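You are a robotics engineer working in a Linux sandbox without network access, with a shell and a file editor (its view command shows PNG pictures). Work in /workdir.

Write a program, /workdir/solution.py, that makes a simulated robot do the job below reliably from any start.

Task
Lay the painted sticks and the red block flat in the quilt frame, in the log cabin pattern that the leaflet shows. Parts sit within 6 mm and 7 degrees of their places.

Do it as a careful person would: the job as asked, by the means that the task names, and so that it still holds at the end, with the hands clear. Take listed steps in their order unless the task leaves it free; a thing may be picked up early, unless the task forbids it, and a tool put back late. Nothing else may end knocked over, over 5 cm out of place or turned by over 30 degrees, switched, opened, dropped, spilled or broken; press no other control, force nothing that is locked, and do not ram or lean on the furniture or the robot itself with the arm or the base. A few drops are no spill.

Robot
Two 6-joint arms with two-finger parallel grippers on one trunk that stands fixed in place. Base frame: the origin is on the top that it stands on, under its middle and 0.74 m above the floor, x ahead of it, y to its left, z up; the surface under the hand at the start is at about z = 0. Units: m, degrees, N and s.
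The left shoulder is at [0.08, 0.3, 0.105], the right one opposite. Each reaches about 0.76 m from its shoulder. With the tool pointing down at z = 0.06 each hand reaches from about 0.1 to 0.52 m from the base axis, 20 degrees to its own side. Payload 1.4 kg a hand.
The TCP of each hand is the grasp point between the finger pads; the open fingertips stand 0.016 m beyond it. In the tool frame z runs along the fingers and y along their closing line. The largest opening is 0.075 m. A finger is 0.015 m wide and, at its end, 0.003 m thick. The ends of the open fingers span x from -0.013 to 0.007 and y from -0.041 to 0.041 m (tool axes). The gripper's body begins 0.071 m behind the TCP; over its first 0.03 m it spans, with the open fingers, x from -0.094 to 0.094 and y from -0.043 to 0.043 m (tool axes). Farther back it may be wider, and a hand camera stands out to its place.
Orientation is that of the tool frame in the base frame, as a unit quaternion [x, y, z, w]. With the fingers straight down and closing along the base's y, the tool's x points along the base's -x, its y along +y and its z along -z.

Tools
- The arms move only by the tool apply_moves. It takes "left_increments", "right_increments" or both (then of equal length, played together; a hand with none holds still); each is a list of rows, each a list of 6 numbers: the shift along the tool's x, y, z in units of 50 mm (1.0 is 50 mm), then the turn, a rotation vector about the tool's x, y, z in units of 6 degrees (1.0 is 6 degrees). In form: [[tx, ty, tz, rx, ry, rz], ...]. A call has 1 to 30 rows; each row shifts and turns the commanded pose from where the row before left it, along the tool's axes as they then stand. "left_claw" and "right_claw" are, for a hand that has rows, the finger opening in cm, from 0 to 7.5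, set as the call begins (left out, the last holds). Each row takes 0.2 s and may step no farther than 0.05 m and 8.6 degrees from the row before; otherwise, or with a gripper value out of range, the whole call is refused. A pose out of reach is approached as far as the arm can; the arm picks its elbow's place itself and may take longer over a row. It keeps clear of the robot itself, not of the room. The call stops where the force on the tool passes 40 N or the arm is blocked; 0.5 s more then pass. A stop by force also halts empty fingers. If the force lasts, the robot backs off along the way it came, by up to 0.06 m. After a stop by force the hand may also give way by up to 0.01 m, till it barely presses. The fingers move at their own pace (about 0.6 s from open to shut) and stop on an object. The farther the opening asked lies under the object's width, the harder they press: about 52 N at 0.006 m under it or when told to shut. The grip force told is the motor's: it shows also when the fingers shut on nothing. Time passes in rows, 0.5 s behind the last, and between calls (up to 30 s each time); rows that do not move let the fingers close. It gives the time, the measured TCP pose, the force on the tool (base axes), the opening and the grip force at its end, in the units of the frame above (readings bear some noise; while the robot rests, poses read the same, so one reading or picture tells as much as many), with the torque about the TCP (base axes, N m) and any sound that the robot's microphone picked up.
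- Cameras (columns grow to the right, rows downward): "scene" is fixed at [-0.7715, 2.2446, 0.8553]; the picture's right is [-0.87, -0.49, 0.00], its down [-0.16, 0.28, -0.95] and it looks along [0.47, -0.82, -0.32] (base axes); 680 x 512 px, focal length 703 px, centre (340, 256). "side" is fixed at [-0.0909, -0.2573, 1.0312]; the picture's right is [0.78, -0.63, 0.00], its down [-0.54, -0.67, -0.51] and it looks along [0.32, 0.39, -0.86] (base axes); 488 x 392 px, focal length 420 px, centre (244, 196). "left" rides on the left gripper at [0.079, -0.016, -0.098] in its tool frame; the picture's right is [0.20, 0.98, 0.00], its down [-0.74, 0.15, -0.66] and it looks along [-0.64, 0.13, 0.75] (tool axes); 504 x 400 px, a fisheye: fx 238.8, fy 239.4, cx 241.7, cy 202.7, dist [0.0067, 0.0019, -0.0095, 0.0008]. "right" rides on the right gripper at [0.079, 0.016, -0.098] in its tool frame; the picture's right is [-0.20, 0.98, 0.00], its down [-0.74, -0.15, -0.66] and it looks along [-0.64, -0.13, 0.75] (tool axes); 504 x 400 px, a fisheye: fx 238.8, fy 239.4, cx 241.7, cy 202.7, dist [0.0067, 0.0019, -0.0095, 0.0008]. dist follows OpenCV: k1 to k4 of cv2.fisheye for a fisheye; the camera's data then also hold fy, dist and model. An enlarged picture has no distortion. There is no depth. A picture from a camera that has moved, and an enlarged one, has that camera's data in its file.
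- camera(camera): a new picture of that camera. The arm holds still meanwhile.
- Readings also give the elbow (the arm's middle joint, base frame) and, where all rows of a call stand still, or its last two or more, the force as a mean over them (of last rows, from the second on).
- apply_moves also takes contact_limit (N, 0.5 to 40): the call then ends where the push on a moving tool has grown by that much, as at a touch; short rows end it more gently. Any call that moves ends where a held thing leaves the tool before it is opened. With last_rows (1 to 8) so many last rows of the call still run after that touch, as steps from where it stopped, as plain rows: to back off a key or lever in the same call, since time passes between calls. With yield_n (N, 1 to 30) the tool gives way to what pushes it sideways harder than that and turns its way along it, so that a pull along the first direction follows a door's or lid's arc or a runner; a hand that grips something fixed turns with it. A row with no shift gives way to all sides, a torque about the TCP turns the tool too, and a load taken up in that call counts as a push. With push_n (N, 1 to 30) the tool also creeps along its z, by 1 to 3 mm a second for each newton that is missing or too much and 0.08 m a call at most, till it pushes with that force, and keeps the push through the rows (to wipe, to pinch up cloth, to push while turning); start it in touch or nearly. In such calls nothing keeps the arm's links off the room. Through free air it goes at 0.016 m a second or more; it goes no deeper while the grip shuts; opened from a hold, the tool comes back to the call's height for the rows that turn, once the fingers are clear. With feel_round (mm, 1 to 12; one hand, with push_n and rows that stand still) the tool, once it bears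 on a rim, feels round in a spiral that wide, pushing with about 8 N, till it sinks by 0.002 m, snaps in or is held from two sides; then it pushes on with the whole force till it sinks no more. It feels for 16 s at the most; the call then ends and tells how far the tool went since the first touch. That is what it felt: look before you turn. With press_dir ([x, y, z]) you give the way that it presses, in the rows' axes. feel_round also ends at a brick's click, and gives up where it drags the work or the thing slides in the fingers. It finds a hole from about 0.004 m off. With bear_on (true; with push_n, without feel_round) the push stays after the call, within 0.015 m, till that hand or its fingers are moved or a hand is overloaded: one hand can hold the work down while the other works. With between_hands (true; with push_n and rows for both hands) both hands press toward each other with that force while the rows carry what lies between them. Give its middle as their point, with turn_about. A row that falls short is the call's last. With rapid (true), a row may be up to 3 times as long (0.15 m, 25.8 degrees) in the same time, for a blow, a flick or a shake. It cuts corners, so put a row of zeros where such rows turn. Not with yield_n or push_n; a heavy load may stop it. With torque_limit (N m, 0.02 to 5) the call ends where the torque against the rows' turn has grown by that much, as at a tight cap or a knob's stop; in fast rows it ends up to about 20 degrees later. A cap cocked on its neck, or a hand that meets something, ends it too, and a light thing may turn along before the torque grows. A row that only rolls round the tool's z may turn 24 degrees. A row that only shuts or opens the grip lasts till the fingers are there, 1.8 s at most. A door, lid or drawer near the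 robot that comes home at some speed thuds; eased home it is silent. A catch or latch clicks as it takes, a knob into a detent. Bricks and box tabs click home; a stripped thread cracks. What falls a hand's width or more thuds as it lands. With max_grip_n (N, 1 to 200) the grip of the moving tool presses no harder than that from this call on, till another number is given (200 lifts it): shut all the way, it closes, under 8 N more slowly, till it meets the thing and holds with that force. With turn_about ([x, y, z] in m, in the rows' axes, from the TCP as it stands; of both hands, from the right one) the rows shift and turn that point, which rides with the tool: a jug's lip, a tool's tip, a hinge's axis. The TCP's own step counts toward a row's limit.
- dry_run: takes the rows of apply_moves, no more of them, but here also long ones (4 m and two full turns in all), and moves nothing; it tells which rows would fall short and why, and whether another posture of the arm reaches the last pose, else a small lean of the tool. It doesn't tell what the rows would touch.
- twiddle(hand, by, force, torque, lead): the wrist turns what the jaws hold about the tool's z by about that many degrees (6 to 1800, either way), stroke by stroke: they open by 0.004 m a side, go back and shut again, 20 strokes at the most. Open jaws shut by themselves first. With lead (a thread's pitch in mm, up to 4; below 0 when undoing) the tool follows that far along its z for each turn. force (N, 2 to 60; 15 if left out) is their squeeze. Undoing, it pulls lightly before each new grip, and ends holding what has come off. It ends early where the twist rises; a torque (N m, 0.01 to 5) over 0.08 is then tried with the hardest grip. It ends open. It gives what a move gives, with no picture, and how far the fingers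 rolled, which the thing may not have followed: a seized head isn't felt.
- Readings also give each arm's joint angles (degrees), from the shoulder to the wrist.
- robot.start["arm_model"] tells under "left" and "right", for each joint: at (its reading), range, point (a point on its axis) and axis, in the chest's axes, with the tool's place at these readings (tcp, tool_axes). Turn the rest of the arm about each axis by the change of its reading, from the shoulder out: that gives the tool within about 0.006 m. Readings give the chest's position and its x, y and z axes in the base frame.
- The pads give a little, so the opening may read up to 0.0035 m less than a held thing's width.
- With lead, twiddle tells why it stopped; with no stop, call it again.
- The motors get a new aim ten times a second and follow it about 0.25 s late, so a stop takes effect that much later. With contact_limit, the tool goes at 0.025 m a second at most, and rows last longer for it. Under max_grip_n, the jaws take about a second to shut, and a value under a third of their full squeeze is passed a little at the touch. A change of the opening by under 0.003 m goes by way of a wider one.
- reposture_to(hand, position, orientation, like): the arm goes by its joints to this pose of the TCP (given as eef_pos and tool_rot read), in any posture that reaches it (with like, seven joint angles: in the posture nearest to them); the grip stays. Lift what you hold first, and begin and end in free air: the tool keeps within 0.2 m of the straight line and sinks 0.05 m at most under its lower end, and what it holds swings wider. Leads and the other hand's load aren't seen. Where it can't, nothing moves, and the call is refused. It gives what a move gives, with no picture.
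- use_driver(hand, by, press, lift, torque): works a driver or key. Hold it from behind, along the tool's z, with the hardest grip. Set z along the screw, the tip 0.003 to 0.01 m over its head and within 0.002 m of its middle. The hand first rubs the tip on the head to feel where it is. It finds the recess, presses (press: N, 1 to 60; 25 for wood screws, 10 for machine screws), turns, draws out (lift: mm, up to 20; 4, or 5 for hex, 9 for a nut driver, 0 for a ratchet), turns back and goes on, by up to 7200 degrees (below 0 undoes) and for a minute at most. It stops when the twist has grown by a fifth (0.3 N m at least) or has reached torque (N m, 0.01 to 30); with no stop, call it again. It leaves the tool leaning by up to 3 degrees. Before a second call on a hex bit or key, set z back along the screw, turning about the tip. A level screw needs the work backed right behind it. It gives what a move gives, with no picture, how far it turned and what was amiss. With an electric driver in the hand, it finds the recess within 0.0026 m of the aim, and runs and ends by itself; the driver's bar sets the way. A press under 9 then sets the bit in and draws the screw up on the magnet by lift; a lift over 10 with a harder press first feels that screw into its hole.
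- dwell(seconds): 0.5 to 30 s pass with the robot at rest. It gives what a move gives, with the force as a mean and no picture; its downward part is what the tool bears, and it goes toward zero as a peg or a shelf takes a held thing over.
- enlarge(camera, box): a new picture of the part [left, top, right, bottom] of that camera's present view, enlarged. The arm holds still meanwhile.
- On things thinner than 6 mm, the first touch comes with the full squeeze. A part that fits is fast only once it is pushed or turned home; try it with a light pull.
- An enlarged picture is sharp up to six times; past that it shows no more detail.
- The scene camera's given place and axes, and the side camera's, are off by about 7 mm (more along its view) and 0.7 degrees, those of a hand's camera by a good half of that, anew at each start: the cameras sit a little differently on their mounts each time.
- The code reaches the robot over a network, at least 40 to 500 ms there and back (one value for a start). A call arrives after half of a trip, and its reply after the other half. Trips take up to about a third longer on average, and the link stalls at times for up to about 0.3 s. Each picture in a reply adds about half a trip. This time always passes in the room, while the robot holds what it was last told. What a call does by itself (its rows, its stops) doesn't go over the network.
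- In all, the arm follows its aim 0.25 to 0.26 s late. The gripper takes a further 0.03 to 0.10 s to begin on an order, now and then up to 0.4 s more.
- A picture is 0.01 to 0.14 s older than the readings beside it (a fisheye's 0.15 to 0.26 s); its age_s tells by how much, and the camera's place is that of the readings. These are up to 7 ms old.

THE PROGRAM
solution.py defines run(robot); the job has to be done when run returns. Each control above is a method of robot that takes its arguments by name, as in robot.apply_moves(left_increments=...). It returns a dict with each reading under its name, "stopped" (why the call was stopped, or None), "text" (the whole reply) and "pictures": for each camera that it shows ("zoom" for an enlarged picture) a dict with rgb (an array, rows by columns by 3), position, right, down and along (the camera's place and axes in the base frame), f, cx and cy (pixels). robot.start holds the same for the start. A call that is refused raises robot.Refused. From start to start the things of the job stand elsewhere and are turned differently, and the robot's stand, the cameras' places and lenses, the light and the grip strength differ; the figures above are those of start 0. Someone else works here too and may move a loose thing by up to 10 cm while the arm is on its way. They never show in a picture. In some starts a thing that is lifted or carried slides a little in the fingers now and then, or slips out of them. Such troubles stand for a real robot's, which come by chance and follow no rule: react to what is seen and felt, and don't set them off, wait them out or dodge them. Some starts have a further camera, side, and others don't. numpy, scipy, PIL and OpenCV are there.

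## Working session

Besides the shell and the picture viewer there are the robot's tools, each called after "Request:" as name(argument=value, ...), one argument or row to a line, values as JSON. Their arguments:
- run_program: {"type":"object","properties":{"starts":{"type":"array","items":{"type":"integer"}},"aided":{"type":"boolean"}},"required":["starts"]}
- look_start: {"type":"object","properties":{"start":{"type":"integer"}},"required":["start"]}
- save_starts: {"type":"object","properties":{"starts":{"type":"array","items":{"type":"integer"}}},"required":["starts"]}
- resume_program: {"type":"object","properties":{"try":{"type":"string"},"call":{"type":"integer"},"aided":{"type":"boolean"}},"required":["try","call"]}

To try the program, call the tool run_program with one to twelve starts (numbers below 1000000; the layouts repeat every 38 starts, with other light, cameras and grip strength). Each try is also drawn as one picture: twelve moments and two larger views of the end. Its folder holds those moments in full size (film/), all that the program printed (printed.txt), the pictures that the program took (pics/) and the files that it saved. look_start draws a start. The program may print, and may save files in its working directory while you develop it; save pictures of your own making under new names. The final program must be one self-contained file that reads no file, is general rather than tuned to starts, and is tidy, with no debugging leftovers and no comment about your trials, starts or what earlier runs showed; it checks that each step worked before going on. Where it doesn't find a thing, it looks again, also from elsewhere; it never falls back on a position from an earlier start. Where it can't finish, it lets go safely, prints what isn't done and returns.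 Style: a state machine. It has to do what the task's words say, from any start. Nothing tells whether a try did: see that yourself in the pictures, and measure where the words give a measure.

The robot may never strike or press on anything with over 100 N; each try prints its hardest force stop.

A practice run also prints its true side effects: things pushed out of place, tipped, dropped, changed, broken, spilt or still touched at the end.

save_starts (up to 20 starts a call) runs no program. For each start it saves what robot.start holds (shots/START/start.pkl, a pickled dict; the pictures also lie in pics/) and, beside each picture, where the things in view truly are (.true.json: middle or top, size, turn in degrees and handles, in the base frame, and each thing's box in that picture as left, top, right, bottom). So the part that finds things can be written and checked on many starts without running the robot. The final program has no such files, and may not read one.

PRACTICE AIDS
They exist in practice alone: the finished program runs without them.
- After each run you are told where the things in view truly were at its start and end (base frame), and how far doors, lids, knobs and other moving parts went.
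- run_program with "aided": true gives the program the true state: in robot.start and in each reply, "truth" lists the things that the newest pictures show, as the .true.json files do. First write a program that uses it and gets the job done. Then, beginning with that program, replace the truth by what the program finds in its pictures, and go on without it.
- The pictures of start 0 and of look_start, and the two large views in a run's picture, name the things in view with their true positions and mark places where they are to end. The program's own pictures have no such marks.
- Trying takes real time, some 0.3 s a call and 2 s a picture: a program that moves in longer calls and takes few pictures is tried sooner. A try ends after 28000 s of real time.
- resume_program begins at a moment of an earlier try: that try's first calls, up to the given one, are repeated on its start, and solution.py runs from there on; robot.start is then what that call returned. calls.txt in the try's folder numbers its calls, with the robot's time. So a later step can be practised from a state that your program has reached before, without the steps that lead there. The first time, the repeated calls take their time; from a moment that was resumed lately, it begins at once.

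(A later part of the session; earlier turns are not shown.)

```bash
cd /workdir; cat src/p40_vision.py src/p50_calibration.py
```

```text
# --------------------------------------------------------------------------- vision

def tone(colours):
    """Hue and brightness in a space where paints lie about one unit of noise wide."""
    lifted = np.asarray(colours, np.float32) + 0.06
    total = lifted.sum(-1)
    return np.stack([20 * (lifted[..., 0] - lifted[..., 2]) / total,
                     50 * lifted[..., 1] / total, 3.2 * np.log(total)], -1)


SWELL = 0.4
TONES = {paint: tone(colour) for paint, colour in PAINTS.items()}


def likeness(tones, outline):
    """How much tones look like an outline's paint; a silhouette takes in its shaded sides."""
    gaps = tones - TONES[outline.paint]
    if outline.depth:
        gaps[..., 2] -= np.clip(gaps[..., 2], -1.8, 0.3)
        gaps[..., :2] *= 0.8
    return np.exp(-0.5 * (gaps ** 2).sum(-1))


def sample(image, pixels):
    """Values between the pixels; NaN outside the picture."""
    return cv2.remap(image, pixels.astype(np.float32), None, cv2.INTER_LINEAR,
                     borderMode=cv2.BORDER_CONSTANT, borderValue=(np.nan,) * 4)


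def blocked(points, eye, solids):
    """Which points one of the boxes hides from the eye."""
    if not solids:
        return np.zeros(len(points), bool)
    poses, halves = (np.array(column)[:, None] for column in zip(*solids))
    start = (points - poses[..., :3, 3]) @ poses[:, 0, :3, :3]
    way = (eye - points) @ poses[:, 0, :3, :3] + 1e-9
    near, far = (-halves - start) / way, (halves - start) / way
    enter, leave = np.minimum(near, far).max(-1), np.maximum(near, far).min(-1)
    return ((np.maximum(enter, 0) < leave) & (enter < 1)).any(0)


class Lens:
    """A hand camera's fisheye."""

    def __init__(self, data):
        self.focal = np.array([data["f"], data.get("fy", data["f"])])
        self.centre = np.array([data["cx"], data["cy"]]) - 0.5
        self.bend = np.r_[np.array(data["dist"])[::-1], 1.0]
        rows, columns = data["rgb"].shape[:2]
        self.all_rays = self.rays(np.stack(np.meshgrid(np.arange(columns), np.arange(rows)), -1))

    def project(self, points):
        radius = np.hypot(points[..., 0], points[..., 1]) + 1e-12
        angle = np.minimum(np.arctan2(radius, points[..., 2]), 1.5)
        scale = angle * np.polyval(self.bend, angle ** 2) / radius
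        return points[..., :2] * scale[..., None] * self.focal + self.centre

    def rays(self, pixels):
        flat = (pixels - self.centre) / self.focal
        angle = radius = np.linalg.norm(flat, axis=-1, keepdims=True) + 1e-12
        for _ in range(4):
            angle = radius / np.polyval(self.bend, angle ** 2)
        return np.concatenate([flat * np.sin(angle) / radius, np.cos(angle)], -1)


@dataclass
class Fit:
    """Where a thing appears to be, and how well the picture bears that out."""

    pose: np.ndarray
    weight: np.ndarray
    pull: np.ndarray
    visible: np.ndarray
    support: np.ndarray
    strain: float

    def good(self, sides=3, share=0.7):
        found = (self.visible > 0.25) & (self.support > 0.5 * self.visible)
        return (np.any(found.reshape(-1, 4).sum(1) >= sides) and self.strain < 5
                and self.support.sum() >= share * self.visible.sum())

    def firm(self):
        """Whether the edges that were found fix the thing's place and heading on the table."""
        level = self.weight[np.ix_([0, 1, 5], [0, 1, 5])] * np.outer(*[(0.3 * MM, 0.3 * MM, 0.2 * DEG)] * 2)
        return (np.linalg.eigvalsh(level).min() > 1 and self.strain < 5
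                and self.support.sum() >= 0.65 * self.visible.sum())


class Picture:
    """A hand camera's picture in the table's light, with the gripper blanked out."""

    def __init__(self, rgb, lens, camera, hidden):
        self.lens, self.camera = lens, camera
        colours = cv2.GaussianBlur(rgb.astype(np.float32), (0, 0), 0.5)
        colours[hidden] = np.nan
        self.colours = colours / self.table_grey(colours)
        self.tones = tone(self.colours)
        self.labels = None

    def table_grey(self, colours):
        spots = colours[::5, ::5].reshape(-1, 3)
        rays = self.lens.all_rays[::5, ::5].reshape(-1, 3) @ self.camera[:3, :3].T
        level = spots.mean(1)
        grey = (rays[:, 2] < -0.25) & (level > 60) & (np.ptp(spots, axis=1) < 0.16 * level)
        grey &= 2 * spots[:, 1] < 1.045 * (spots[:, 0] + spots[:, 2])
        return np.median(spots[grey], 0) if grey.sum() > 40 else np.full(3, 140, np.float32)

    def project(self, points):
        return self.lens.project((points - self.camera[:3, 3]) @ self.camera[:3, :3])

    def blobs(self, paint, height):
        """Borders of the patches of one paint, laid on the level plane at this height."""
        if self.labels is None:
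            gaps = [((self.tones - known) ** 2).sum(-1) for known in TONES.values()]
            self.labels = np.where(np.min(gaps, 0) < 6, np.argmin(gaps, 0), -1)
        mask = (self.labels == list(TONES).index(paint)).astype(np.uint8)
        mask = cv2.morphologyEx(mask, cv2.MORPH_OPEN, np.ones((3, 3)))
        for contour in cv2.findContours(mask, cv2.RETR_EXTERNAL, cv2.CHAIN_APPROX_NONE)[0]:
            rays = self.lens.all_rays[contour[:, 0, 1], contour[:, 0, 0]] @ self.camera[:3, :3].T
            rays = rays[rays[:, 2] < -0.2]
            if len(rays) >= 20:
                yield self.camera[:2, 3] + rays[:, :2] * (height - self.camera[2, 3]) / rays[:, 2:]

    def agreement(self, thing, poses, margin):
        """For each pose, how well the paints lie just inside the outlines and not outside."""
        total = 0.0
        for outline in thing.outlines:
            points = outline.seen_from((inv(poses) @ self.camera)[:, :3, 3])[:, ::2]
            inside, outside = (
                likeness(sample(self.tones, self.project(carry(poses, points + step * outline.normals[::2]))), outline)
                for step in (-margin, margin))
            total = total + np.nan_to_num(inside - outside - 0.1).mean(-1)
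        return total / len(thing.outlines)

    def guesses(self, thing, height, margin):
        """Poses that set one of the thing's outlines into a corner of a patch of its paint."""
        turns = turn(2, np.arange(0, thing.period - 1e-6, 4 * DEG))
        for outline in [each for each in thing.outlines if each.centred]:
            for blob in self.blobs(outline.paint, height + outline.z):
                local = blob @ turns[:, :2, :2]
                low, high = local.min(1) + outline.half, local.max(1) - outline.half
                fitting = np.flatnonzero((high - low > -0.6 * outline.half).all(1))
                if len(fitting) and np.ptp(local, axis=1).max() < 8 * outline.half.max():
                    xs, ys = np.stack([low, (low + high) / 2, high])[:, fitting].transpose(2, 0, 1)
                    poses = (turns[fitting] @ shift(xs[:, None], ys[None], height)).reshape(-1, 4, 4)
                    scores = self.agreement(thing, poses, margin)
                    yield scores.max(), poses[scores.argmax()]

    def edges(self, outline, pose, radius):
        """Offsets in pixels from the outline's points to the edges found, with their slopes."""
        local = outline.seen_from((inv(pose) @ self.camera)[:3, 3])
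        points = carry(pose, local)
        pixels = self.project(points)
        slopes = np.stack([self.project(points + 1e-5 * axis) - pixels for axis in pose[:3, :3].T], -1) / 1e-5
        along = np.einsum("nij,nj->ni", slopes, np.cross(outline.normals, (0, 0, 1)))
        across = along[:, ::-1] * (1, -1) / (np.linalg.norm(along, axis=1, keepdims=True) + 1e-9)
        slopes = np.einsum("ni,nij->nj", across, slopes)
        outward = np.sign((slopes * outline.normals).sum(1))[:, None]
        step = 1.0 if radius > 3 else 0.5
        steps = np.arange(-radius - 4 * step, radius + 4.5 * step, step)
        line = pixels[:, None] + steps[:, None] * (across * outward)[:, None]
        like = likeness(sample(self.tones, line), outline)
        inside, outside = (like[:, :-8] + like[:, 1:-7]) / 2, (like[:, 8:] + like[:, 7:-1]) / 2
        if radius > 3:
            score = (like[:, 2:-6] + inside - like[:, 6:-2] - outside) / 2
            least = 0.12
        else:
            colours = sample(self.colours, line)
            score = np.linalg.norm(colours[:, 5:-3] - colours[:, 3:-5], axis=-1) * (inside > 0.03)
            least = 0.05
        steps, rows = steps[4:-4], np.arange(len(points))
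        visible = np.isfinite(inside + outside)[:, len(steps) // 2]
        best = np.nan_to_num(score * (1 - 0.3 * (steps / radius) ** 2)).argmax(1).clip(1, len(steps) - 2)
        before, peak, after = (score[rows, best + k] for k in (-1, 0, 1))
        part = 0.5 * (before - after) / np.minimum(before - 2 * peak + after, -1e-6)
        offsets = np.where((peak > least) & (np.abs(part) < 1), steps[best] + step * part, np.nan)
        slopes = slopes * outward
        return offsets, np.hstack([slopes, np.cross(local, slopes)]), visible

    def fit(self, thing, guess, spread, reach, solids=()):
        """Draw the outlines onto the picture's edges, from a guess with this spread (6 values)."""
        prior = np.diag(1 / np.r_[spread, SWELL] ** 2)
        sides = np.concatenate([line.sides + 4 * k for k, line in enumerate(thing.outlines)])
        normals = np.vstack([line.normals for line in thing.outlines])
        radii = [round(reach * 0.65 ** k) for k in (0, 0, 1, 2, 3, 4, 5) if reach * 0.65 ** k > 3.5]
        pose = guess
        for radius in radii + [3, 2, 2]:
            found = [self.edges(outline, pose, radius) for outline in thing.outlines]
            offsets, slopes, visible = (np.concatenate(column) for column in zip(*found))
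            if radius > 2:
                eye = self.camera[:3, 3]
                points = np.vstack([line.seen_from((inv(pose) @ self.camera)[:3, 3]) for line in thing.outlines])
                inner, outer = (carry(pose, points + step * normals + (0, 0, 3 * MM)) for step in (-1.5 * MM, 1.5 * MM))
                own = thing.solids(pose) if len(thing.boxes) > 1 else []
                hidden = blocked(inner, eye, [*solids, *own]) | blocked(outer, eye, solids)
            visible &= ~hidden
            used = visible & np.isfinite(offsets)
            # Blur makes a thing look a little fatter or thinner all round; that is a seventh unknown.
            offsets, slopes = offsets[used], np.c_[slopes[used], np.ones(used.sum())]
            drift, change = np.r_[to_vector(inv(guess) @ pose), 0], np.zeros(7)
            scale = radius / 4 if radius > 2 else 0.35
            noise = scale ** 2 * (1 + 0.1 * np.bincount(sides[used])[sides[used]])
            for wide in (3, 2, 1.5, 1, 1):
                trust = 1 / (1 + ((offsets - slopes @ change) / (wide * scale)) ** 2) / noise
                weight = slopes.T @ (slopes * trust[:, None])
                change = np.linalg.solve(weight + prior, slopes.T @ (trust * offsets) - prior @ drift)
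            pose = pose @ from_vector(change[:6])
        misses = offsets - slopes @ change
        count = np.bincount(sides)
        weight = weight[:6, :6] - np.outer(weight[6, :6], weight[6, :6]) / (weight + prior)[6, 6]
        return Fit(pose, weight, (slopes.T @ (trust * misses))[:6], np.bincount(sides, visible) / count,
                   np.bincount(sides[used], np.abs(misses) < 1, len(count)) / count,
                   np.abs((drift + change)[:6] / spread)[2:5].max())


def find_leaflet(shots):
    """The stand whose slanted face shows two rows of coloured panels within a plain margin."""
    up, across = grid([0.012, 0.03, 0.07, 0.112, 0.128, 0.144, 0.158, 0.19, 0.23, 0.243, 0.28, 0.34],
                      np.outer([-1, 1], [0.05, 0.14, 0.178, 0.189, 0.199, 0.21, 0.25]).ravel())
    printed = (np.abs(across) < 0.195) & ((np.abs(up - 0.07) < 0.05) | (np.abs(up - 0.195) < 0.045))
    points = carry(LEAFLET_SLANT, np.c_[up, across, 0 * up])
    views = []
    for shot in shots:
        picture = shot.picture()
        coloured = np.minimum(np.linalg.norm(picture.tones[..., :2] - TONES["grey"][:2], axis=-1), 1)
        views.append((picture.lens, inv(picture.camera), cv2.blur(coloured, (3, 3))))
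    best, spans = np.array([0.55, 0.0, 0.0]), np.array([0.15, 0.6, 12 * DEG])
    for counts in [(9, 31, 3), (7, 7, 7), (7, 7, 5)]:
        places = best + np.stack(grid(*[np.linspace(-1, 1, count) for count in counts]), -1) * spans
        total, count = 0.0, 0.1
        for lens, to_camera, coloured in views:
            seen = sample(coloured, lens.project(carry(to_camera @ flat_pose(*places.T), points)))
            total, count = total + np.nan_to_num(seen), count + np.isfinite(seen)
        scores = (total / count) @ np.where(printed, 1 / printed.sum(), -1 / (~printed).sum())
        best, spans = places[scores.argmax()], 2 * spans / (np.array(counts) - 1)
    return make_leaflet(flat_pose(*best)) if scores.max() > 0.25 else None


def find_trays(shots):
    """The large green rectangles in a view from above that is pieced together from the pictures."""
    cell, corner = 3 * MM, np.array([0.0, -1.0])
    places = corner + cell * np.stack(np.meshgrid(np.arange(250), np.arange(667)), -1)
    points = np.dstack([places, np.full(places.shape[:2], TRAY_TOP - 3 * MM)])
    votes = np.zeros(places.shape[:2])
    for shot in shots:
        picture = shot.picture()
        warmth, green, _ = np.moveaxis(sample(picture.tones, picture.project(points)) - TONES["grey"], -1, 0)
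        weight = picture.camera[2, 3] ** 4 / ((points - picture.camera[:3, 3]) ** 2).sum(-1) ** 4
        plain = (np.abs(warmth) < 1.2) & (np.abs(green) < 2.2)
        votes += np.where(plain, weight * np.clip(green - 0.6, -0.5, 0.5), 0)
    mask = cv2.morphologyEx((votes > 0).astype(np.uint8), cv2.MORPH_OPEN, np.ones((3, 3)))
    trays = []
    for contour in cv2.findContours(mask, cv2.RETR_EXTERNAL, cv2.CHAIN_APPROX_NONE)[0]:
        centre, size, angle = cv2.minAreaRect(contour)
        if min(size) * cell > 0.15:
            trays.append(make_tray(flat_pose(*corner + cell * np.array(centre), angle * DEG), cell * (np.array(size) / 2 - 1)))
    return trays


# --------------------------------------------------------------------------- calibration

# One finger in tool axes, from its inner face outward, and the housing behind both.
FINGER = MM * np.array([(7, 0, 16), (-5, 0, 16), (7, 3, 16), (-5, 3, 16), (10, 7, -13), (-30, 7, -13),
                        (14, 22, -52), (-30, 22, -52), (14, 0, -66), (-30, 0, -66), (14, 22, -66)])
HOUSING = MM * np.stack(grid((-20, 24), (-52, 0, 52), (-60, -150)), -1)
FINGER_APEX = MM * np.array([5.3, 1.7, 13.2])


def both_fingers(points, opening):
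    return (points + (0, opening / 2, 0)) * np.array([[(1, -1, 1)], [(1, 1, 1)]])


@dataclass
class Shot:
    """A picture with the arm's readings, each joint's last direction, the finger opening,
    and the boxes of the robot that may hide things."""

    model: "ArmModel"
    rgb: np.ndarray
    readings: np.ndarray
    trend: np.ndarray
    opening: float
    screens: list

    def picture(self):
        model = self.model
        camera = model.tool(self.readings, self.trend) @ model.mount()
        return Picture(self.rgb, model.lens, camera, model.blind_spot(self.opening))


class ArmModel:
    """Where an arm's tool and camera truly are, given its motors' readings."""

    ZEROS, MOUNT, SAG, PLAY, STAND = np.split(np.arange(29), [6, 12, 18, 24])
    USUAL = np.r_[np.zeros(12), DEG * np.array([0, 0.04, 0.04, 0.3, 0.45, 0]),
                  DEG * np.array([0.14, 0.04, 0.03, 0.03, 0.06, 0.14]), 0, 0, -3.5 * MM, 0, -0.85 * DEG]
    SPREAD = np.r_[DEG * np.array([0.7, 0.6, 1.2, 2.2, 2.2, 2.4]), [2.5 * MM] * 3, [0.3 * DEG] * 3,
                   DEG * np.array([0.01, 0.05, 0.2, 0.2, 0.3, 0.01]), [0.07 * DEG] * 6,
                   MM * np.array([7, 3, 2.5]), [0.25 * DEG] * 2]

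    def __init__(self, start, hand):
        data = start["pictures"][hand]
        self.kinematics, self.lens = Kinematics(start, hand), Lens(data)
        camera = make_pose(data["position"], np.c_[data["right"], data["down"], data["along"]])
        self.given_mount = inv(self.kinematics.forward(self.kinematics.read(start, hand))) @ camera
        self.errors = self.USUAL.copy()
        self.fingertips = None
        rows, columns = data["rgb"].shape[:2]
        self.size = rows, columns
        self.border = self.lens.all_rays[..., 2] < np.cos(61 * DEG)

    def stand(self, errors):
        ahead, left, lift, roll, pitch = np.moveaxis(errors[..., self.STAND], -1, 0)
        x, y = self.kinematics.base
        return shift(x + ahead, y + left, lift) @ turn(0, roll) @ turn(1, pitch) @ shift(-x, -y)

    def slack(self, joints, trend, errors):
        return (errors[..., self.ZEROS] + errors[..., self.SAG] * self.kinematics.load(joints)
                - errors[..., self.PLAY] * trend)

    def tool(self, readings, trend=0.0, errors=None):
        errors = self.errors if errors is None else errors
        return self.stand(errors) @ self.kinematics.forward(readings + self.slack(readings, trend, errors))

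    def mount(self, errors=None):
        return self.given_mount @ from_vector((self.errors if errors is None else errors)[..., self.MOUNT])

    def readings_for(self, pose):
        """The readings at which the tool truly has this pose."""
        joints = self.kinematics.inverse(inv(self.stand(self.errors)) @ pose)
        return joints - self.slack(joints - self.errors[self.ZEROS], 0.0, self.errors)

    def blind_spot(self, opening):
        """The pixels that the gripper may cover, and those outside the lens's circle."""
        mask = np.zeros(self.size, np.uint8)
        for points in (*both_fingers(FINGER, opening), HOUSING):
            pixels = self.lens.project(carry(inv(self.mount()), points))
            cv2.fillConvexPoly(mask, cv2.convexHull(np.round(pixels).astype(np.int32)), 1)
        margin = 7 if self.fingertips else 21
        return (cv2.dilate(mask, np.ones((margin, margin))) > 0) | self.border

    def tip_pixels(self, opening, errors):
        return self.lens.project(carry(inv(self.mount(errors)), both_fingers(FINGER_APEX, opening)[:, 0]))

    def find_fingertips(self, shots):
        """The open fingers are what stays dark in all pictures; note where their tips show."""
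        grey = np.percentile([shot.rgb.mean(2) / np.median(shot.rgb) for shot in shots], 70, axis=0)
        offsets = np.stack(np.meshgrid(*[np.arange(-26, 26, 0.25)] * 2), -1)
        opening, tips = shots[-1].opening, []
        for expected in self.tip_pixels(opening, self.errors):
            patch = sample(grey.astype(np.float32), expected + offsets)
            dark = patch < (patch.min() + np.median(patch[:40])) / 2
            _, labels, stats, _ = cv2.connectedComponentsWithStats(dark.astype(np.uint8))
            finger = offsets[labels == 1 + stats[1:, cv2.CC_STAT_AREA].argmax()]
            tips.append(expected + finger[finger[:, 1] < finger[:, 1].min() + 1].mean(0))
        self.fingertips = opening, np.array(tips)


class Sighting:
    """A flat-lying thing as one shot shows it, with the weight that each direction deserves."""

    NOISE = np.diag(np.r_[[0.3 * MM] * 3, [0.07 * DEG] * 3] ** 2)
    VAGUE = np.diag(np.r_[[30 * MM] * 3, [15 * DEG] * 3] ** -2.0)

    def __init__(self, thing, shot, picture, fit, height, score):
        self.thing, self.shot, self.pose, self.height = thing, shot, fit.pose, height
        self.range = np.linalg.norm(fit.pose[:3, 3] - picture.camera[:3, 3])
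        self.score, self.merit = score, score / self.range ** 2
        self.seen = inv(picture.camera) @ fit.pose
        covariance = np.linalg.inv(fit.weight + self.VAGUE)
        self.bias = covariance @ fit.pull
        lever = np.eye(6)
        lever[:3, 3:] = np.cross(np.eye(3), inv(self.seen)[:3, 3])
        self.root = np.linalg.cholesky(np.linalg.inv(covariance + lever @ self.NOISE @ lever.T)).T


def calibrate(models, sightings):
    """Solve the arms' errors: things lie flat, and mostly stay put from one sighting to the next."""
    size, count = len(ArmModel.USUAL), len(sightings)
    first = size * len(models)
    heights = np.array([each.height for each in sightings])
    seen, bias, root = (np.array([getattr(each, key) for each in sightings]) for key in ("seen", "bias", "root"))
    poses = np.array([each.shot.model.tool(each.shot.readings, each.shot.trend) @ each.shot.model.mount()
                      for each in sightings]) @ seen
    places = np.c_[poses[:, :2, 3], yaw_of(poses)]
    links, last = [], {}
    for index, each in enumerate(sightings):
        if each.thing in last:
            links.append((last[each.thing], index))
        last[each.thing] = index
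    nudges = 1e-5 * np.eye(size + 4, size + 3, -1)[:, None]
    for tolerance in (300, 100, 30, 15, 8, 5, 4, 4):
        normal, gradient = np.zeros((first + 3 * count,) * 2), np.zeros(first + 3 * count)

        def add(columns, slope, miss, limit=np.inf):
            trust = 1 / (1 + miss @ miss / limit ** 2) ** 2
            normal[np.ix_(columns, columns)] += trust * slope.T @ slope + 1e-3 * np.eye(len(columns))
            gradient[columns] += trust * slope.T @ miss

        for number, model in enumerate(models):
            own = number * size + np.arange(size)
            errors = model.errors + nudges[..., :size]
            add(own, np.diag(1 / model.SPREAD), (model.errors - model.USUAL) / model.SPREAD)
            if model.fingertips:
                opening, tips = model.fingertips
                misses = (model.tip_pixels(opening, errors[:size + 1, 0]) - tips).reshape(-1, 4) / 0.5
                add(own, (misses[1:] - misses[0]).T / 1e-5, misses[0])
            mine = [index for index, each in enumerate(sightings) if each.shot.model is model]
            if not mine:
                continue
            readings, trends = (np.array([getattr(sightings[index].shot, key) for index in mine])
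                                for key in ("readings", "trend"))
            cameras = model.tool(readings, trends, errors) @ model.mount(errors)
            flat = flat_pose(*np.moveaxis(places[mine] + nudges[..., size:], -1, 0), heights[mine])
            misses = np.einsum("nij,pnj->npi", root[mine], to_vector(inv(cameras @ seen[mine]) @ flat) - bias[mine])
            for index, miss in zip(mine, misses):
                add(np.r_[own, first + 3 * index + np.arange(3)], (miss[1:] - miss[0]).T / 1e-5, miss[0], 2 * tolerance)
        for before, after in links:
            scale = 1 / np.array([0.3 * MM, 0.3 * MM, 0.2 * DEG])
            moved = places[after] - places[before]
            moved[2] = wrap(moved[2], sightings[after].thing.period)
            add(first + np.add.outer([3 * before, 3 * after], np.arange(3)).ravel(),
                np.hstack([np.diag(-scale), np.diag(scale)]), moved * scale, tolerance)
        change = -np.linalg.solve(normal, gradient)
        for model, errors in zip(models, change[:first].reshape(-1, size)):
            model.errors = model.errors + errors
        places += change[first:].reshape(-1, 3)
    for each, place in zip(sightings, places):
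        each.pose = flat_pose(*place, each.height)
```

```bash
cd /workdir; cat src/p60_arm.py src/p70_world.py src/p75_scout.py
```

```text
# --------------------------------------------------------------------------- arm control

OPEN, SHUT = 75 * MM, 0.0
TIP = 16 * MM


class Trouble(Exception):
    """A step did not go as planned."""


class NoWay(Trouble):
    """An arm could not get to where it was sent, but touched nothing."""


def subdivide(corners, count):
    """The polyline through the corners, with this many steps to each leg."""
    steps = np.linspace(0, len(corners) - 1, (len(corners) - 1) * count + 1)
    return np.stack([np.interp(steps, np.arange(len(corners)), column) for column in corners.T], -1)


class Arm:
    """One arm: where it is, what it holds, and how it is moved."""

    # How far each joint's friction keeps it behind its command, going down and going up.
    LAG = DEG * np.array([(-0.25, -0.55, -0.72, -0.3, -0.32, -0.39), (0.36, 0.55, 0.42, 0.52, 0.48, 0.36)])
    ROW_UNITS = np.r_[[50 * MM] * 3, [6 * DEG] * 3]

    def __init__(self, robot, hand):
        self.robot, self.hand = robot, hand
        self.model = ArmModel(robot.start, hand)
        self.kinematics = self.model.kinematics
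        self.trend = np.zeros(6)
        self.held = self.hold = None
        self.note(robot.start)
        self.aim = self.rest = self.readings

    @property
    def tool(self):
        return self.model.tool(self.readings, self.trend)

    def note(self, reply):
        self.readings = self.kinematics.read(reply, self.hand)
        self.opening = reply[f"{self.hand}_finger_gap"]

    def anchor(self):
        """Make the commanded pose the one that the arm has now."""
        self.aim = self.readings
        pose = self.kinematics.forward(self.aim)
        with contextlib.suppress(self.robot.Refused):
            self.note(self.robot.reposture_to(hand=self.hand, position=pose[:3, 3].tolist(),
                                              orientation=Rotation.from_matrix(pose[:3, :3]).as_quat().tolist()))

    def resync(self):
        """In free air, anchor the arm if it rests farther from its aim than friction accounts for."""
        lead = self.aim - self.readings
        if np.abs(lead - np.clip(lead, *self.LAG)).max() > 0.5 * DEG:
            self.anchor()

    def steps(self, path):
        poses = self.kinematics.forward(path)
        return to_vector(inv(poses[:-1]) @ poses[1:])

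    def rows(self, aims):
        return {f"{self.hand}_increments": (self.steps(np.vstack([self.aim, aims])) / self.ROW_UNITS).tolist()}

    def send(self, aims, opening=None):
        claw = {} if opening is None else {f"{self.hand}_claw": 100 * float(opening)}
        reply = self.robot.apply_moves(**self.rows(aims), **claw)
        self.note(reply)
        self.aim = self.readings if reply["stopped"] else aims[-1]
        if reply["stopped"]:
            raise Trouble(f"the {self.hand} arm was stopped: {reply['stopped']}")
        if "out of reach" in reply["text"] and np.abs(self.aim - self.readings).max() > 2 * DEG:
            self.anchor()
            raise NoWay(f"the {self.hand} arm fell short of its mark")

    def follow(self, waypoints, opening=None, speed=0.17):
        """Go through these joint readings, easing in and out and leading each joint by its lag."""
        path = subdivide(np.vstack([self.readings, waypoints]), 16)
        if not np.isfinite(path).all():
            raise NoWay(f"a pose is out of the {self.hand} arm's reach")
        steps = self.steps(path)
        effort = np.max([np.linalg.norm(steps[:, :3], axis=1) / (0.2 * speed),
                         np.linalg.norm(steps[:, 3:], axis=1) / (5.4 * DEG),
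                         np.abs(np.diff(path, axis=0)).max(1) / (8 * DEG)], 0)
        count = int(effort.sum()) + 4
        pace = np.minimum(np.minimum(np.arange(1, count + 1) / 2, np.arange(count - 0.5, 0, -1) / 3), 1)
        marks = effort.sum() * np.r_[0, np.cumsum(pace) / pace.sum(), 1]
        path = np.stack([np.interp(marks, np.r_[0, np.cumsum(effort)], column) for column in path.T], -1)
        lead, aims = self.aim - self.readings, []
        for change, readings in zip(np.diff(path, axis=0), path[1:]):
            lead = np.clip(lead + 8 * change, *self.LAG)
            self.trend = np.clip(self.trend + change / (0.15 * DEG), -1, 1)
            aims.append(readings + lead)
        for first in range(0, len(aims), 30):
            self.send(np.array(aims[first:first + 30]), None if first else opening)

    def go(self, poses, opening=None, speed=0.05):
        """Take the tool through these poses; gives what it misses the last by, in base axes."""
        poses = np.reshape(poses, (-1, 4, 4))
        self.follow(self.model.readings_for(poses), opening, speed)
        return self.tool[:3, 3] - poses[-1, :3, 3]

    def settle(self, pose, opening=None, within=1.5 * MM):
        """Bring the tool to a pose in free air, with a second go if the first is not exact."""
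        for _ in range(3):
            miss = np.linalg.norm(self.go(pose, opening, 0.1))
            if miss < within:
                return
            opening = None
            self.resync()
        if miss > within + 2 * MM:
            raise Trouble(f"the {self.hand} arm stays {miss / MM:.0f} mm off its mark")

    def set_fingers(self, opening):
        self.send(np.tile(self.aim, (2, 1)), opening)

    def allows(self, waypoints):
        """Whether the robot's own guard against touching itself lets the arm go this way."""
        path = subdivide(np.vstack([self.aim, waypoints]), 30 // len(waypoints))
        places = self.kinematics.forward(path)[:, None, :2, 3]
        if np.linalg.norm(places - [(0, 0), self.kinematics.base], axis=-1).min() > 0.19:
            return True
        return "would fall short" not in self.robot.dry_run(**self.rows(path[1:]))["text"]

    def look(self, screens):
        rgb = self.robot.camera(camera=self.hand)["pictures"][self.hand]["rgb"]
        return Shot(self.model, rgb, self.readings, self.trend, self.opening, screens + self.link_solids(self.readings)[:1])

    def raised(self, readings, height):
        """The same posture, swung up at the shoulder by about this height."""
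        reach = np.linalg.norm(self.kinematics.forward(readings)[..., :2, 3] - self.kinematics.base, axis=-1)
        return readings - np.multiply.outer(height / np.maximum(reach, 0.2), np.eye(6)[1])

    def tucked(self, readings):
        """A posture with the same azimuth and roll that holds the hand high and near the base."""
        pose = shift(*self.kinematics.base) @ shift(0.26, 0, 0.13) @ turn(1, -8 * DEG) @ DOWN
        return np.r_[readings[0], self.kinematics.inverse(pose)[1:5], readings[5]]

    def stand_solids(self):
        place = shift(*self.kinematics.base)
        return [(place, MM * np.array([36, 100, 6])), (place, MM * np.array([36, 38, 140]))]

    def link_solids(self, readings):
        """Boxes round the upper arm, the forearm, the wrist and the hand."""
        frames = self.kinematics.frames(readings)
        links = [(frame @ shift(z=length / 2), np.array([0.04, 0.045, length / 2 + 0.04]))
                 for frame, length in zip(frames, self.kinematics.links)]
        return links + [(frames[-1] @ shift(z=-0.09), np.array([0.1, 0.05, 0.11]))]


# --------------------------------------------------------------------------- the table

# Points on a finger's skin (from its inner face outward) and on the gripper's body and camera.
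FINGER_SKIN = MM * np.array([(x, y, z) for z, back, front, thick in [
    (16, -5, 7, 3), (11, -9, 7.5, 3.7), (6, -14, 8, 4.4), (-2, -21, 9, 5.5), (-13, -30, 10, 7),
    (-32, -30, 12, 14), (-52, -30, 14, 22)] for x in np.linspace(back, front, 4) for y in (0, thick)])
HAND_SKIN = MM * np.vstack([np.stack(grid(*axes), -1) for axes in [
    (np.linspace(-94, 20, 5), (-45, -22, 0, 22, 45), [-71]), ((-94, -37, 20), (-45, 45), (-110, -150)),
    ((68, 100), (-40, -20, 0, 20, 40), [-85]), ([100], (-40, 0, 40), [-130])]])
FAR = 30 * MM
# The foot of the robot's trunk, and the mast that leans back from it.
TRUNK = [(turn(2, k * np.pi / 3), MM * np.array([54, 31, 100])) for k in range(3)] + [
    (shift(-0.012, 0, 0.1) @ turn(1, -18 * DEG) @ shift(z=0.3), np.array([0.03, 0.03, 0.3]))]


def distances(points, solids, far=FAR):
    """Each point's distance from the nearest box, negative inside, and no more than far."""
    flat = points.reshape(-1, 3)
    nearest = np.full(len(flat), far)
    low, high = flat.min(0), flat.max(0)
    columns = flat.T.copy()
    for pose, half in solids:
        centre, extent = pose[:3, 3], np.abs(pose[:3, :3]) @ half + far
        if np.all(centre + extent > low) and np.all(centre - extent < high):
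            near = np.flatnonzero(np.abs(columns[1] - centre[1]) < extent[1])
            for axis in (2, 0):
                near = near[np.abs(columns[axis, near] - centre[axis]) < extent[axis]]
            beyond = np.abs((flat[near] - centre) @ pose[:3, :3]) - half
            gap = np.linalg.norm(np.maximum(beyond, 0), axis=1) + np.minimum(beyond.max(1), 0)
            nearest[near] = np.minimum(nearest[near], gap)
    return nearest.reshape(points.shape[:-1])


def spine(part, count=9):
    """Points along the middle of a part; it reaches part.half[1] beyond them."""
    return np.outer(np.linspace(-1, 1, count), (part.half[0] - part.half[1] / 2, 0, 0))


class World:
    """What is known of the table: the things on it and the room that the hands have."""

    def __init__(self, arms):
        self.arms, self.frame, self.parts = arms, make_frame(), make_parts()
        self.trays, self.leaflet, self.laid, self.frame_home = [], None, [], None
        tools = np.array([arm.tool[:3, 3] for arm in arms])
        self.start_area = np.array([tools.min(0), tools.max(0)]) + [(-0.11,), (0.11,)]

    def loose(self):
        return [part for part in self.parts if part not in self.laid]

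    def things(self):
        return [thing for thing in (self.frame, self.leaflet, *self.trays, *self.loose())
                if thing and thing.pose is not None]

    def set_laid(self, parts):
        pose, self.laid, self.frame = self.frame.pose, parts, make_frame(parts)
        self.frame.pose = pose

    def offset(self, part, pose):
        """A pose's shift and turn from the part's slot, in the slot's axes."""
        offset = inv(self.frame.pose @ part.slot) @ pose
        return to_vector(offset @ turn(2, wrap(yaw_of(offset), part.period) - yaw_of(offset)))

    def in_lane(self, part, pose):
        """Whether the part is the next one, and lies so that pushing and pressing will get it home."""
        along, gap, height, _, _, yaw = self.offset(part, pose)
        return (part is self.loose()[0] and abs(along) < 4 * MM and abs(yaw) < 12 * DEG and height < 14 * MM
                and -4 * MM < gap < self.leeway(part) + 4 * MM)

    def leeway(self, part):
        """How far from its wall a part can lie, with all parts before it in their slots."""
        ring, side = divmod(self.parts.index(part), 4)
        return 0.0 if part.is_block else (9 - 2 * ring - side // 2) * SECTION

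    def floor(self, points):
        """The height that a part rests on at these points."""
        height = np.zeros(points.shape[:-1])
        for thing, level in [(tray, TRAY_FLOOR) for tray in self.trays] + [(self.frame, FRAME_FLOOR)]:
            if thing.pose is not None:
                height = np.where(thing.covers(points), level, height)
        return height

    def thing_solids(self, *ignored):
        return [solid for thing in self.things() if thing not in ignored for solid in thing.solids()]

    def robot_solids(self, arm, margin=0.0):
        """The robot's trunk and stands, and its other arm where that rests while this one works."""
        other, = (each for each in self.arms if each is not arm)
        links = [(pose, half + margin) for pose, half in other.link_solids(other.rest)]
        return TRUNK + arm.stand_solids() + other.stand_solids() + links

    def solids(self, arm, *ignored):
        """Everything that the arm could touch."""
        return self.thing_solids(arm.held, *ignored) + self.robot_solids(arm, 25 * MM)

    def borders(self, points):
        """How far points lie within the area that is known to be open: that round the things."""
        corners = np.vstack([self.start_area] + [
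            carry(pose, box_corners(half)) + (0, side, 0) for thing in self.things()
            for pose, half in thing.solids() for side in (-0.14, 0.14)])
        ahead = self.leaflet.pose[0, 3] + 0.2 if self.leaflet else self.start_area[1, 0]
        return np.min([points[..., 2], ahead - points[..., 0], points[..., 1] - corners[:, 1].min(),
                       corners[:, 1].max() - points[..., 1]], 0)

    def clearance(self, arm, readings, opening, *ignored):
        """The least gap between the arm and its surroundings, for each set of joint readings."""
        tools = arm.model.tool(readings)
        openings = np.broadcast_to(opening, len(readings))[:, None, None]
        fingers = (FINGER_SKIN + openings * (0, 0.5, 0))[:, None] * np.array([[(1, -1, 1)], [(1, 1, 1)]])
        _, elbow, forearm, wrist, _ = (frame[:, None, :3, 3] for frame in arm.kinematics.frames(readings))
        links = np.hstack([elbow + np.linspace(0, 1, 5)[:, None] * (forearm - elbow), wrist])
        bulges = np.vstack([np.eye(3), -np.eye(3)]) * 0.04
        groups = [(carry(tools, fingers.reshape(len(tools), -1, 3)), 0.0), (carry(tools, HAND_SKIN), 5 * MM),
                  ((links[:, :, None] + bulges).reshape(len(tools), -1, 3), 5 * MM)]
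        points = np.hstack([group for group, _ in groups])
        margins = np.concatenate([np.full(group.shape[1], margin) for group, margin in groups])
        return (np.minimum(distances(points, self.solids(arm, *ignored)), self.borders(points)) - margins).min(1)

    def room(self, arm, readings, opening):
        """The clearance, counting what the arm holds as well."""
        gaps = self.clearance(arm, readings, opening)
        if arm.held:
            load = carry(arm.model.tool(readings) @ arm.hold, spine(arm.held))
            around = np.minimum(distances(load, self.solids(arm), FAR + arm.held.half[1]), self.borders(load))
            gaps = np.minimum(gaps, around.min(1) - arm.held.half[1])
        return gaps

    def route(self, arm, goal, opening):
        """Waypoints to the goal that keep the arm and its load clear of everything."""
        start, tight = arm.readings, []
        detours = [[[], [arm.raised(end, 0.05)], [arm.raised(end, 0.04), arm.tucked(end)],
                    [arm.raised(end, 0.015), arm.tucked(end)],
                    [arm.raised(end, 0.03), arm.tucked(end), arm.tucked(end * (0.6, 1, 1, 1, 1, 0))]]
                   for end in (start, goal)]
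        for first, last in sorted(itertools.product(range(5), repeat=2), key=sum):
            waypoints = np.array(detours[0][first] + detours[1][last][::-1] + [goal])
            path = subdivide(np.vstack([start, waypoints]), 14)
            gaps = self.room(arm, path, opening)
            tips = arm.model.tool(path)[:, :3, 3]
            ends = [gaps[k] - 2 * MM + 0.15 * np.linalg.norm(tips - tips[k], axis=1) for k in (0, -1)]
            lack = (np.min(ends + [np.full(len(path), 16 * MM)], 0) - gaps).max()
            if lack <= 0 and arm.allows(waypoints):
                return waypoints
            if 0 < lack < 12 * MM:
                tight.append((lack, waypoints))
        for _, waypoints in sorted(tight, key=lambda way: way[0]):
            if arm.allows(waypoints):
                return waypoints
        raise NoWay(f"the {arm.hand} arm has no free way")


# --------------------------------------------------------------------------- finding things

def spread(x, y, z, roll, pitch, yaw):
    """How unsure a guess is, in mm and degrees."""
    return np.r_[MM * np.array([x, y, z]), DEG * np.array([roll, pitch, yaw])]


def squared(hold):
    """A part's pose in the tool once the pads have centred it and turned it flat against them."""
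    side = hold[:3, 1] * np.sign(hold[1, 1])
    out = from_vector(np.r_[0, 0, 0, np.cross(side, (0, 1, 0))]) @ hold
    out[1, 3] = 0.0
    return out


class Scout:
    """Turns pictures into beliefs about where the things are."""

    def __init__(self, world):
        self.world = world

    def sight_frame(self, shot, picture, rough=False):
        """Search the whole picture for the frame."""
        frame = self.world.frame
        guesses = [guess for guess in picture.guesses(frame, 0.0, 6 * MM) if guess[0] > 0.05]
        for score, guess in sorted(guesses, key=lambda guess: -guess[0])[:2]:
            if np.linalg.norm(guess[:3, 3] - picture.camera[:3, 3]) < 0.55 and guess[0, 3] < 0.5:
                doubt, reach = (spread(40, 40, 25, 4, 4, 8), 40) if rough else (spread(20, 20, 3, 0.8, 0.8, 5), 15)
                fit = picture.fit(frame, guess, doubt, reach, shot.screens + self.held_solids())
                if fit.good():
                    return Sighting(frame, shot, picture, fit, 0.0, score)

    def held_solids(self):
        return [solid for arm in self.world.arms if arm.held for solid in arm.held.solids(arm.tool @ arm.hold)]

    def place_frame(self, pose):
        """Believe in this pose of the frame, keeping the pattern the way round that it was begun."""
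        world = self.world
        was = yaw_of(world.frame.pose) if world.laid else 0.0
        world.frame.pose = pose @ turn(2, was + wrap(yaw_of(pose) - was, np.pi / 2) - yaw_of(pose))
        if world.frame_home is None or np.abs(to_vector(inv(world.frame_home) @ world.frame.pose)[:2]).max() > 0.03:
            world.frame_home = world.frame.pose

    def track_frame(self, shot, picture):
        """Refresh the frame's pose; tells whether the picture shows it well enough."""
        world = self.world
        guess = flat_pose(*world.frame.pose[:2, 3], yaw_of(world.frame.pose))
        others = world.thing_solids(world.frame, *[arm.held for arm in world.arms]) + self.held_solids()
        fit = picture.fit(world.frame, guess, spread(6, 6, 2, 0.5, 0.5, 3), 12, shot.screens + others)
        if fit.firm():
            self.place_frame(fit.pose)
            return True
        sighting = self.sight_frame(shot, picture)
        if sighting:
            self.place_frame(sighting.pose)
        return sighting is not None

    def sight_parts(self, shot, picture, parts):
        """Search the whole picture for parts that lie flat; a patch counts for one part only."""
        world, eye, found = self.world, picture.camera[:3, 3], []
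        screens = shot.screens + world.thing_solids(*world.trays, *world.parts)
        for part in parts:
            for score, guess in picture.guesses(part, part.rest + TRAY_FLOOR / 2, 2.5 * MM):
                if score < 0.12 or np.linalg.norm(guess[:3, 3] - eye) > 0.6:
                    continue
                height = part.rest + world.floor(guess[:3, 3])
                guess[:3, 3] += (guess[:3, 3] - eye) * (height - guess[2, 3]) / (guess[2, 3] + part.rest - eye[2])
                guess[2, 3] = height
                fit = picture.fit(part, guess, spread(4, 4, 2.5, 0.6, 0.6, 4), 5, screens)
                if any(laid.covers(fit.pose[:3, 3], world.frame.pose @ laid.slot) for laid in world.laid):
                    continue
                if fit.good(4, 0.8) or fit.good(3, 0.7) and world.in_lane(part, fit.pose):
                    score = picture.agreement(part, fit.pose[None], 2.5 * MM)[0] * fit.support.min()
                    found.append(Sighting(part, shot, picture, fit, height, max(score, 0.01)))
        return [each for each in found if not any(
            other.score > each.score and other.thing.paint == each.thing.paint
            and other.thing.covers(each.pose[:3, 3], other.pose) for other in found)]

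    def believe(self, part):
        """Settle on the place that most of the part's sightings agree on; gives those sightings."""
        if not part.sightings:
            part.pose = None
            return []
        centres = np.array([each.pose[:3, 3] for each in part.sightings])
        agree = np.linalg.norm(centres[:, None] - centres, axis=-1) < 15 * MM
        votes = agree @ [each.merit for each in part.sightings]
        backers = list(itertools.compress(part.sightings, agree[votes.argmax()]))
        part.pose = max(backers, key=lambda each: each.merit).pose
        return backers

    def doubt(self, part):
        """Give up the place believed in."""
        backers = self.believe(part)
        part.sightings = [each for each in part.sightings if each not in backers]
        self.believe(part)

    def scan(self, shot, picture):
        """Note all loose parts that the picture shows; what is seen from close by outweighs the past."""
        held = [arm.held for arm in self.world.arms]
        found = self.sight_parts(shot, picture, [part for part in self.world.loose() if part not in held])
        for sighting in found:
            for older in sighting.thing.sightings:
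                older.merit *= 0.05 if sighting.range < 0.3 else 0.7
            sighting.thing.sightings.append(sighting)
            self.believe(sighting.thing)
        return [sighting.thing for sighting in found]

    def track_part(self, shot, picture, part, guess):
        """Look for the part close to a guess; tells whether it is there."""
        others = shot.screens + self.world.thing_solids(part)
        fit = picture.fit(part, guess, spread(3, 3, 2, 1, 1, 3), 7, others)
        found = fit.good(3, 0.7) or fit.good(2, 0.85) and part.paint in DARK_PAINTS
        if found:
            part.pose = fit.pose
        return found

    def track_hold(self, arm, picture):
        """Refresh how the held part sits in the fingers; tells whether it shows there."""
        guess = arm.tool @ arm.hold
        fit = picture.fit(arm.held, guess, spread(3, 0.7, 0.7, 0.7, 0.6, 0.6), 6)
        if not fit.good(3, 0.85):
            slid = picture.fit(arm.held, guess, spread(10, 1, 2, 1, 6, 1), 20)
            if slid.good(3, 0.75) and slid.support.sum() > fit.support.sum() + 0.45:
                fit = slid
        if fit.good(2, 0.65):
            arm.hold = inv(arm.tool) @ fit.pose
        return fit.good(2, 0.65)

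    def view_quality(self, arm, readings, points, opening):
        """How well the camera shows each point (columns) from each posture (rows), from 0 to 1."""
        model = arm.model
        cameras = model.tool(readings) @ model.mount()
        pixels = model.lens.project(carry(inv(cameras), points))
        covered = cv2.dilate(model.blind_spot(opening).astype(np.float32), np.ones((9, 9)), borderValue=1)
        rays = cameras[:, None, :3, 3] - points
        ranges = np.linalg.norm(rays, axis=-1)
        return (sample(covered, pixels) < 0.5) * np.minimum(0.25 / ranges, 1) * np.sqrt(np.abs(rays[..., 2]) / ranges)
```

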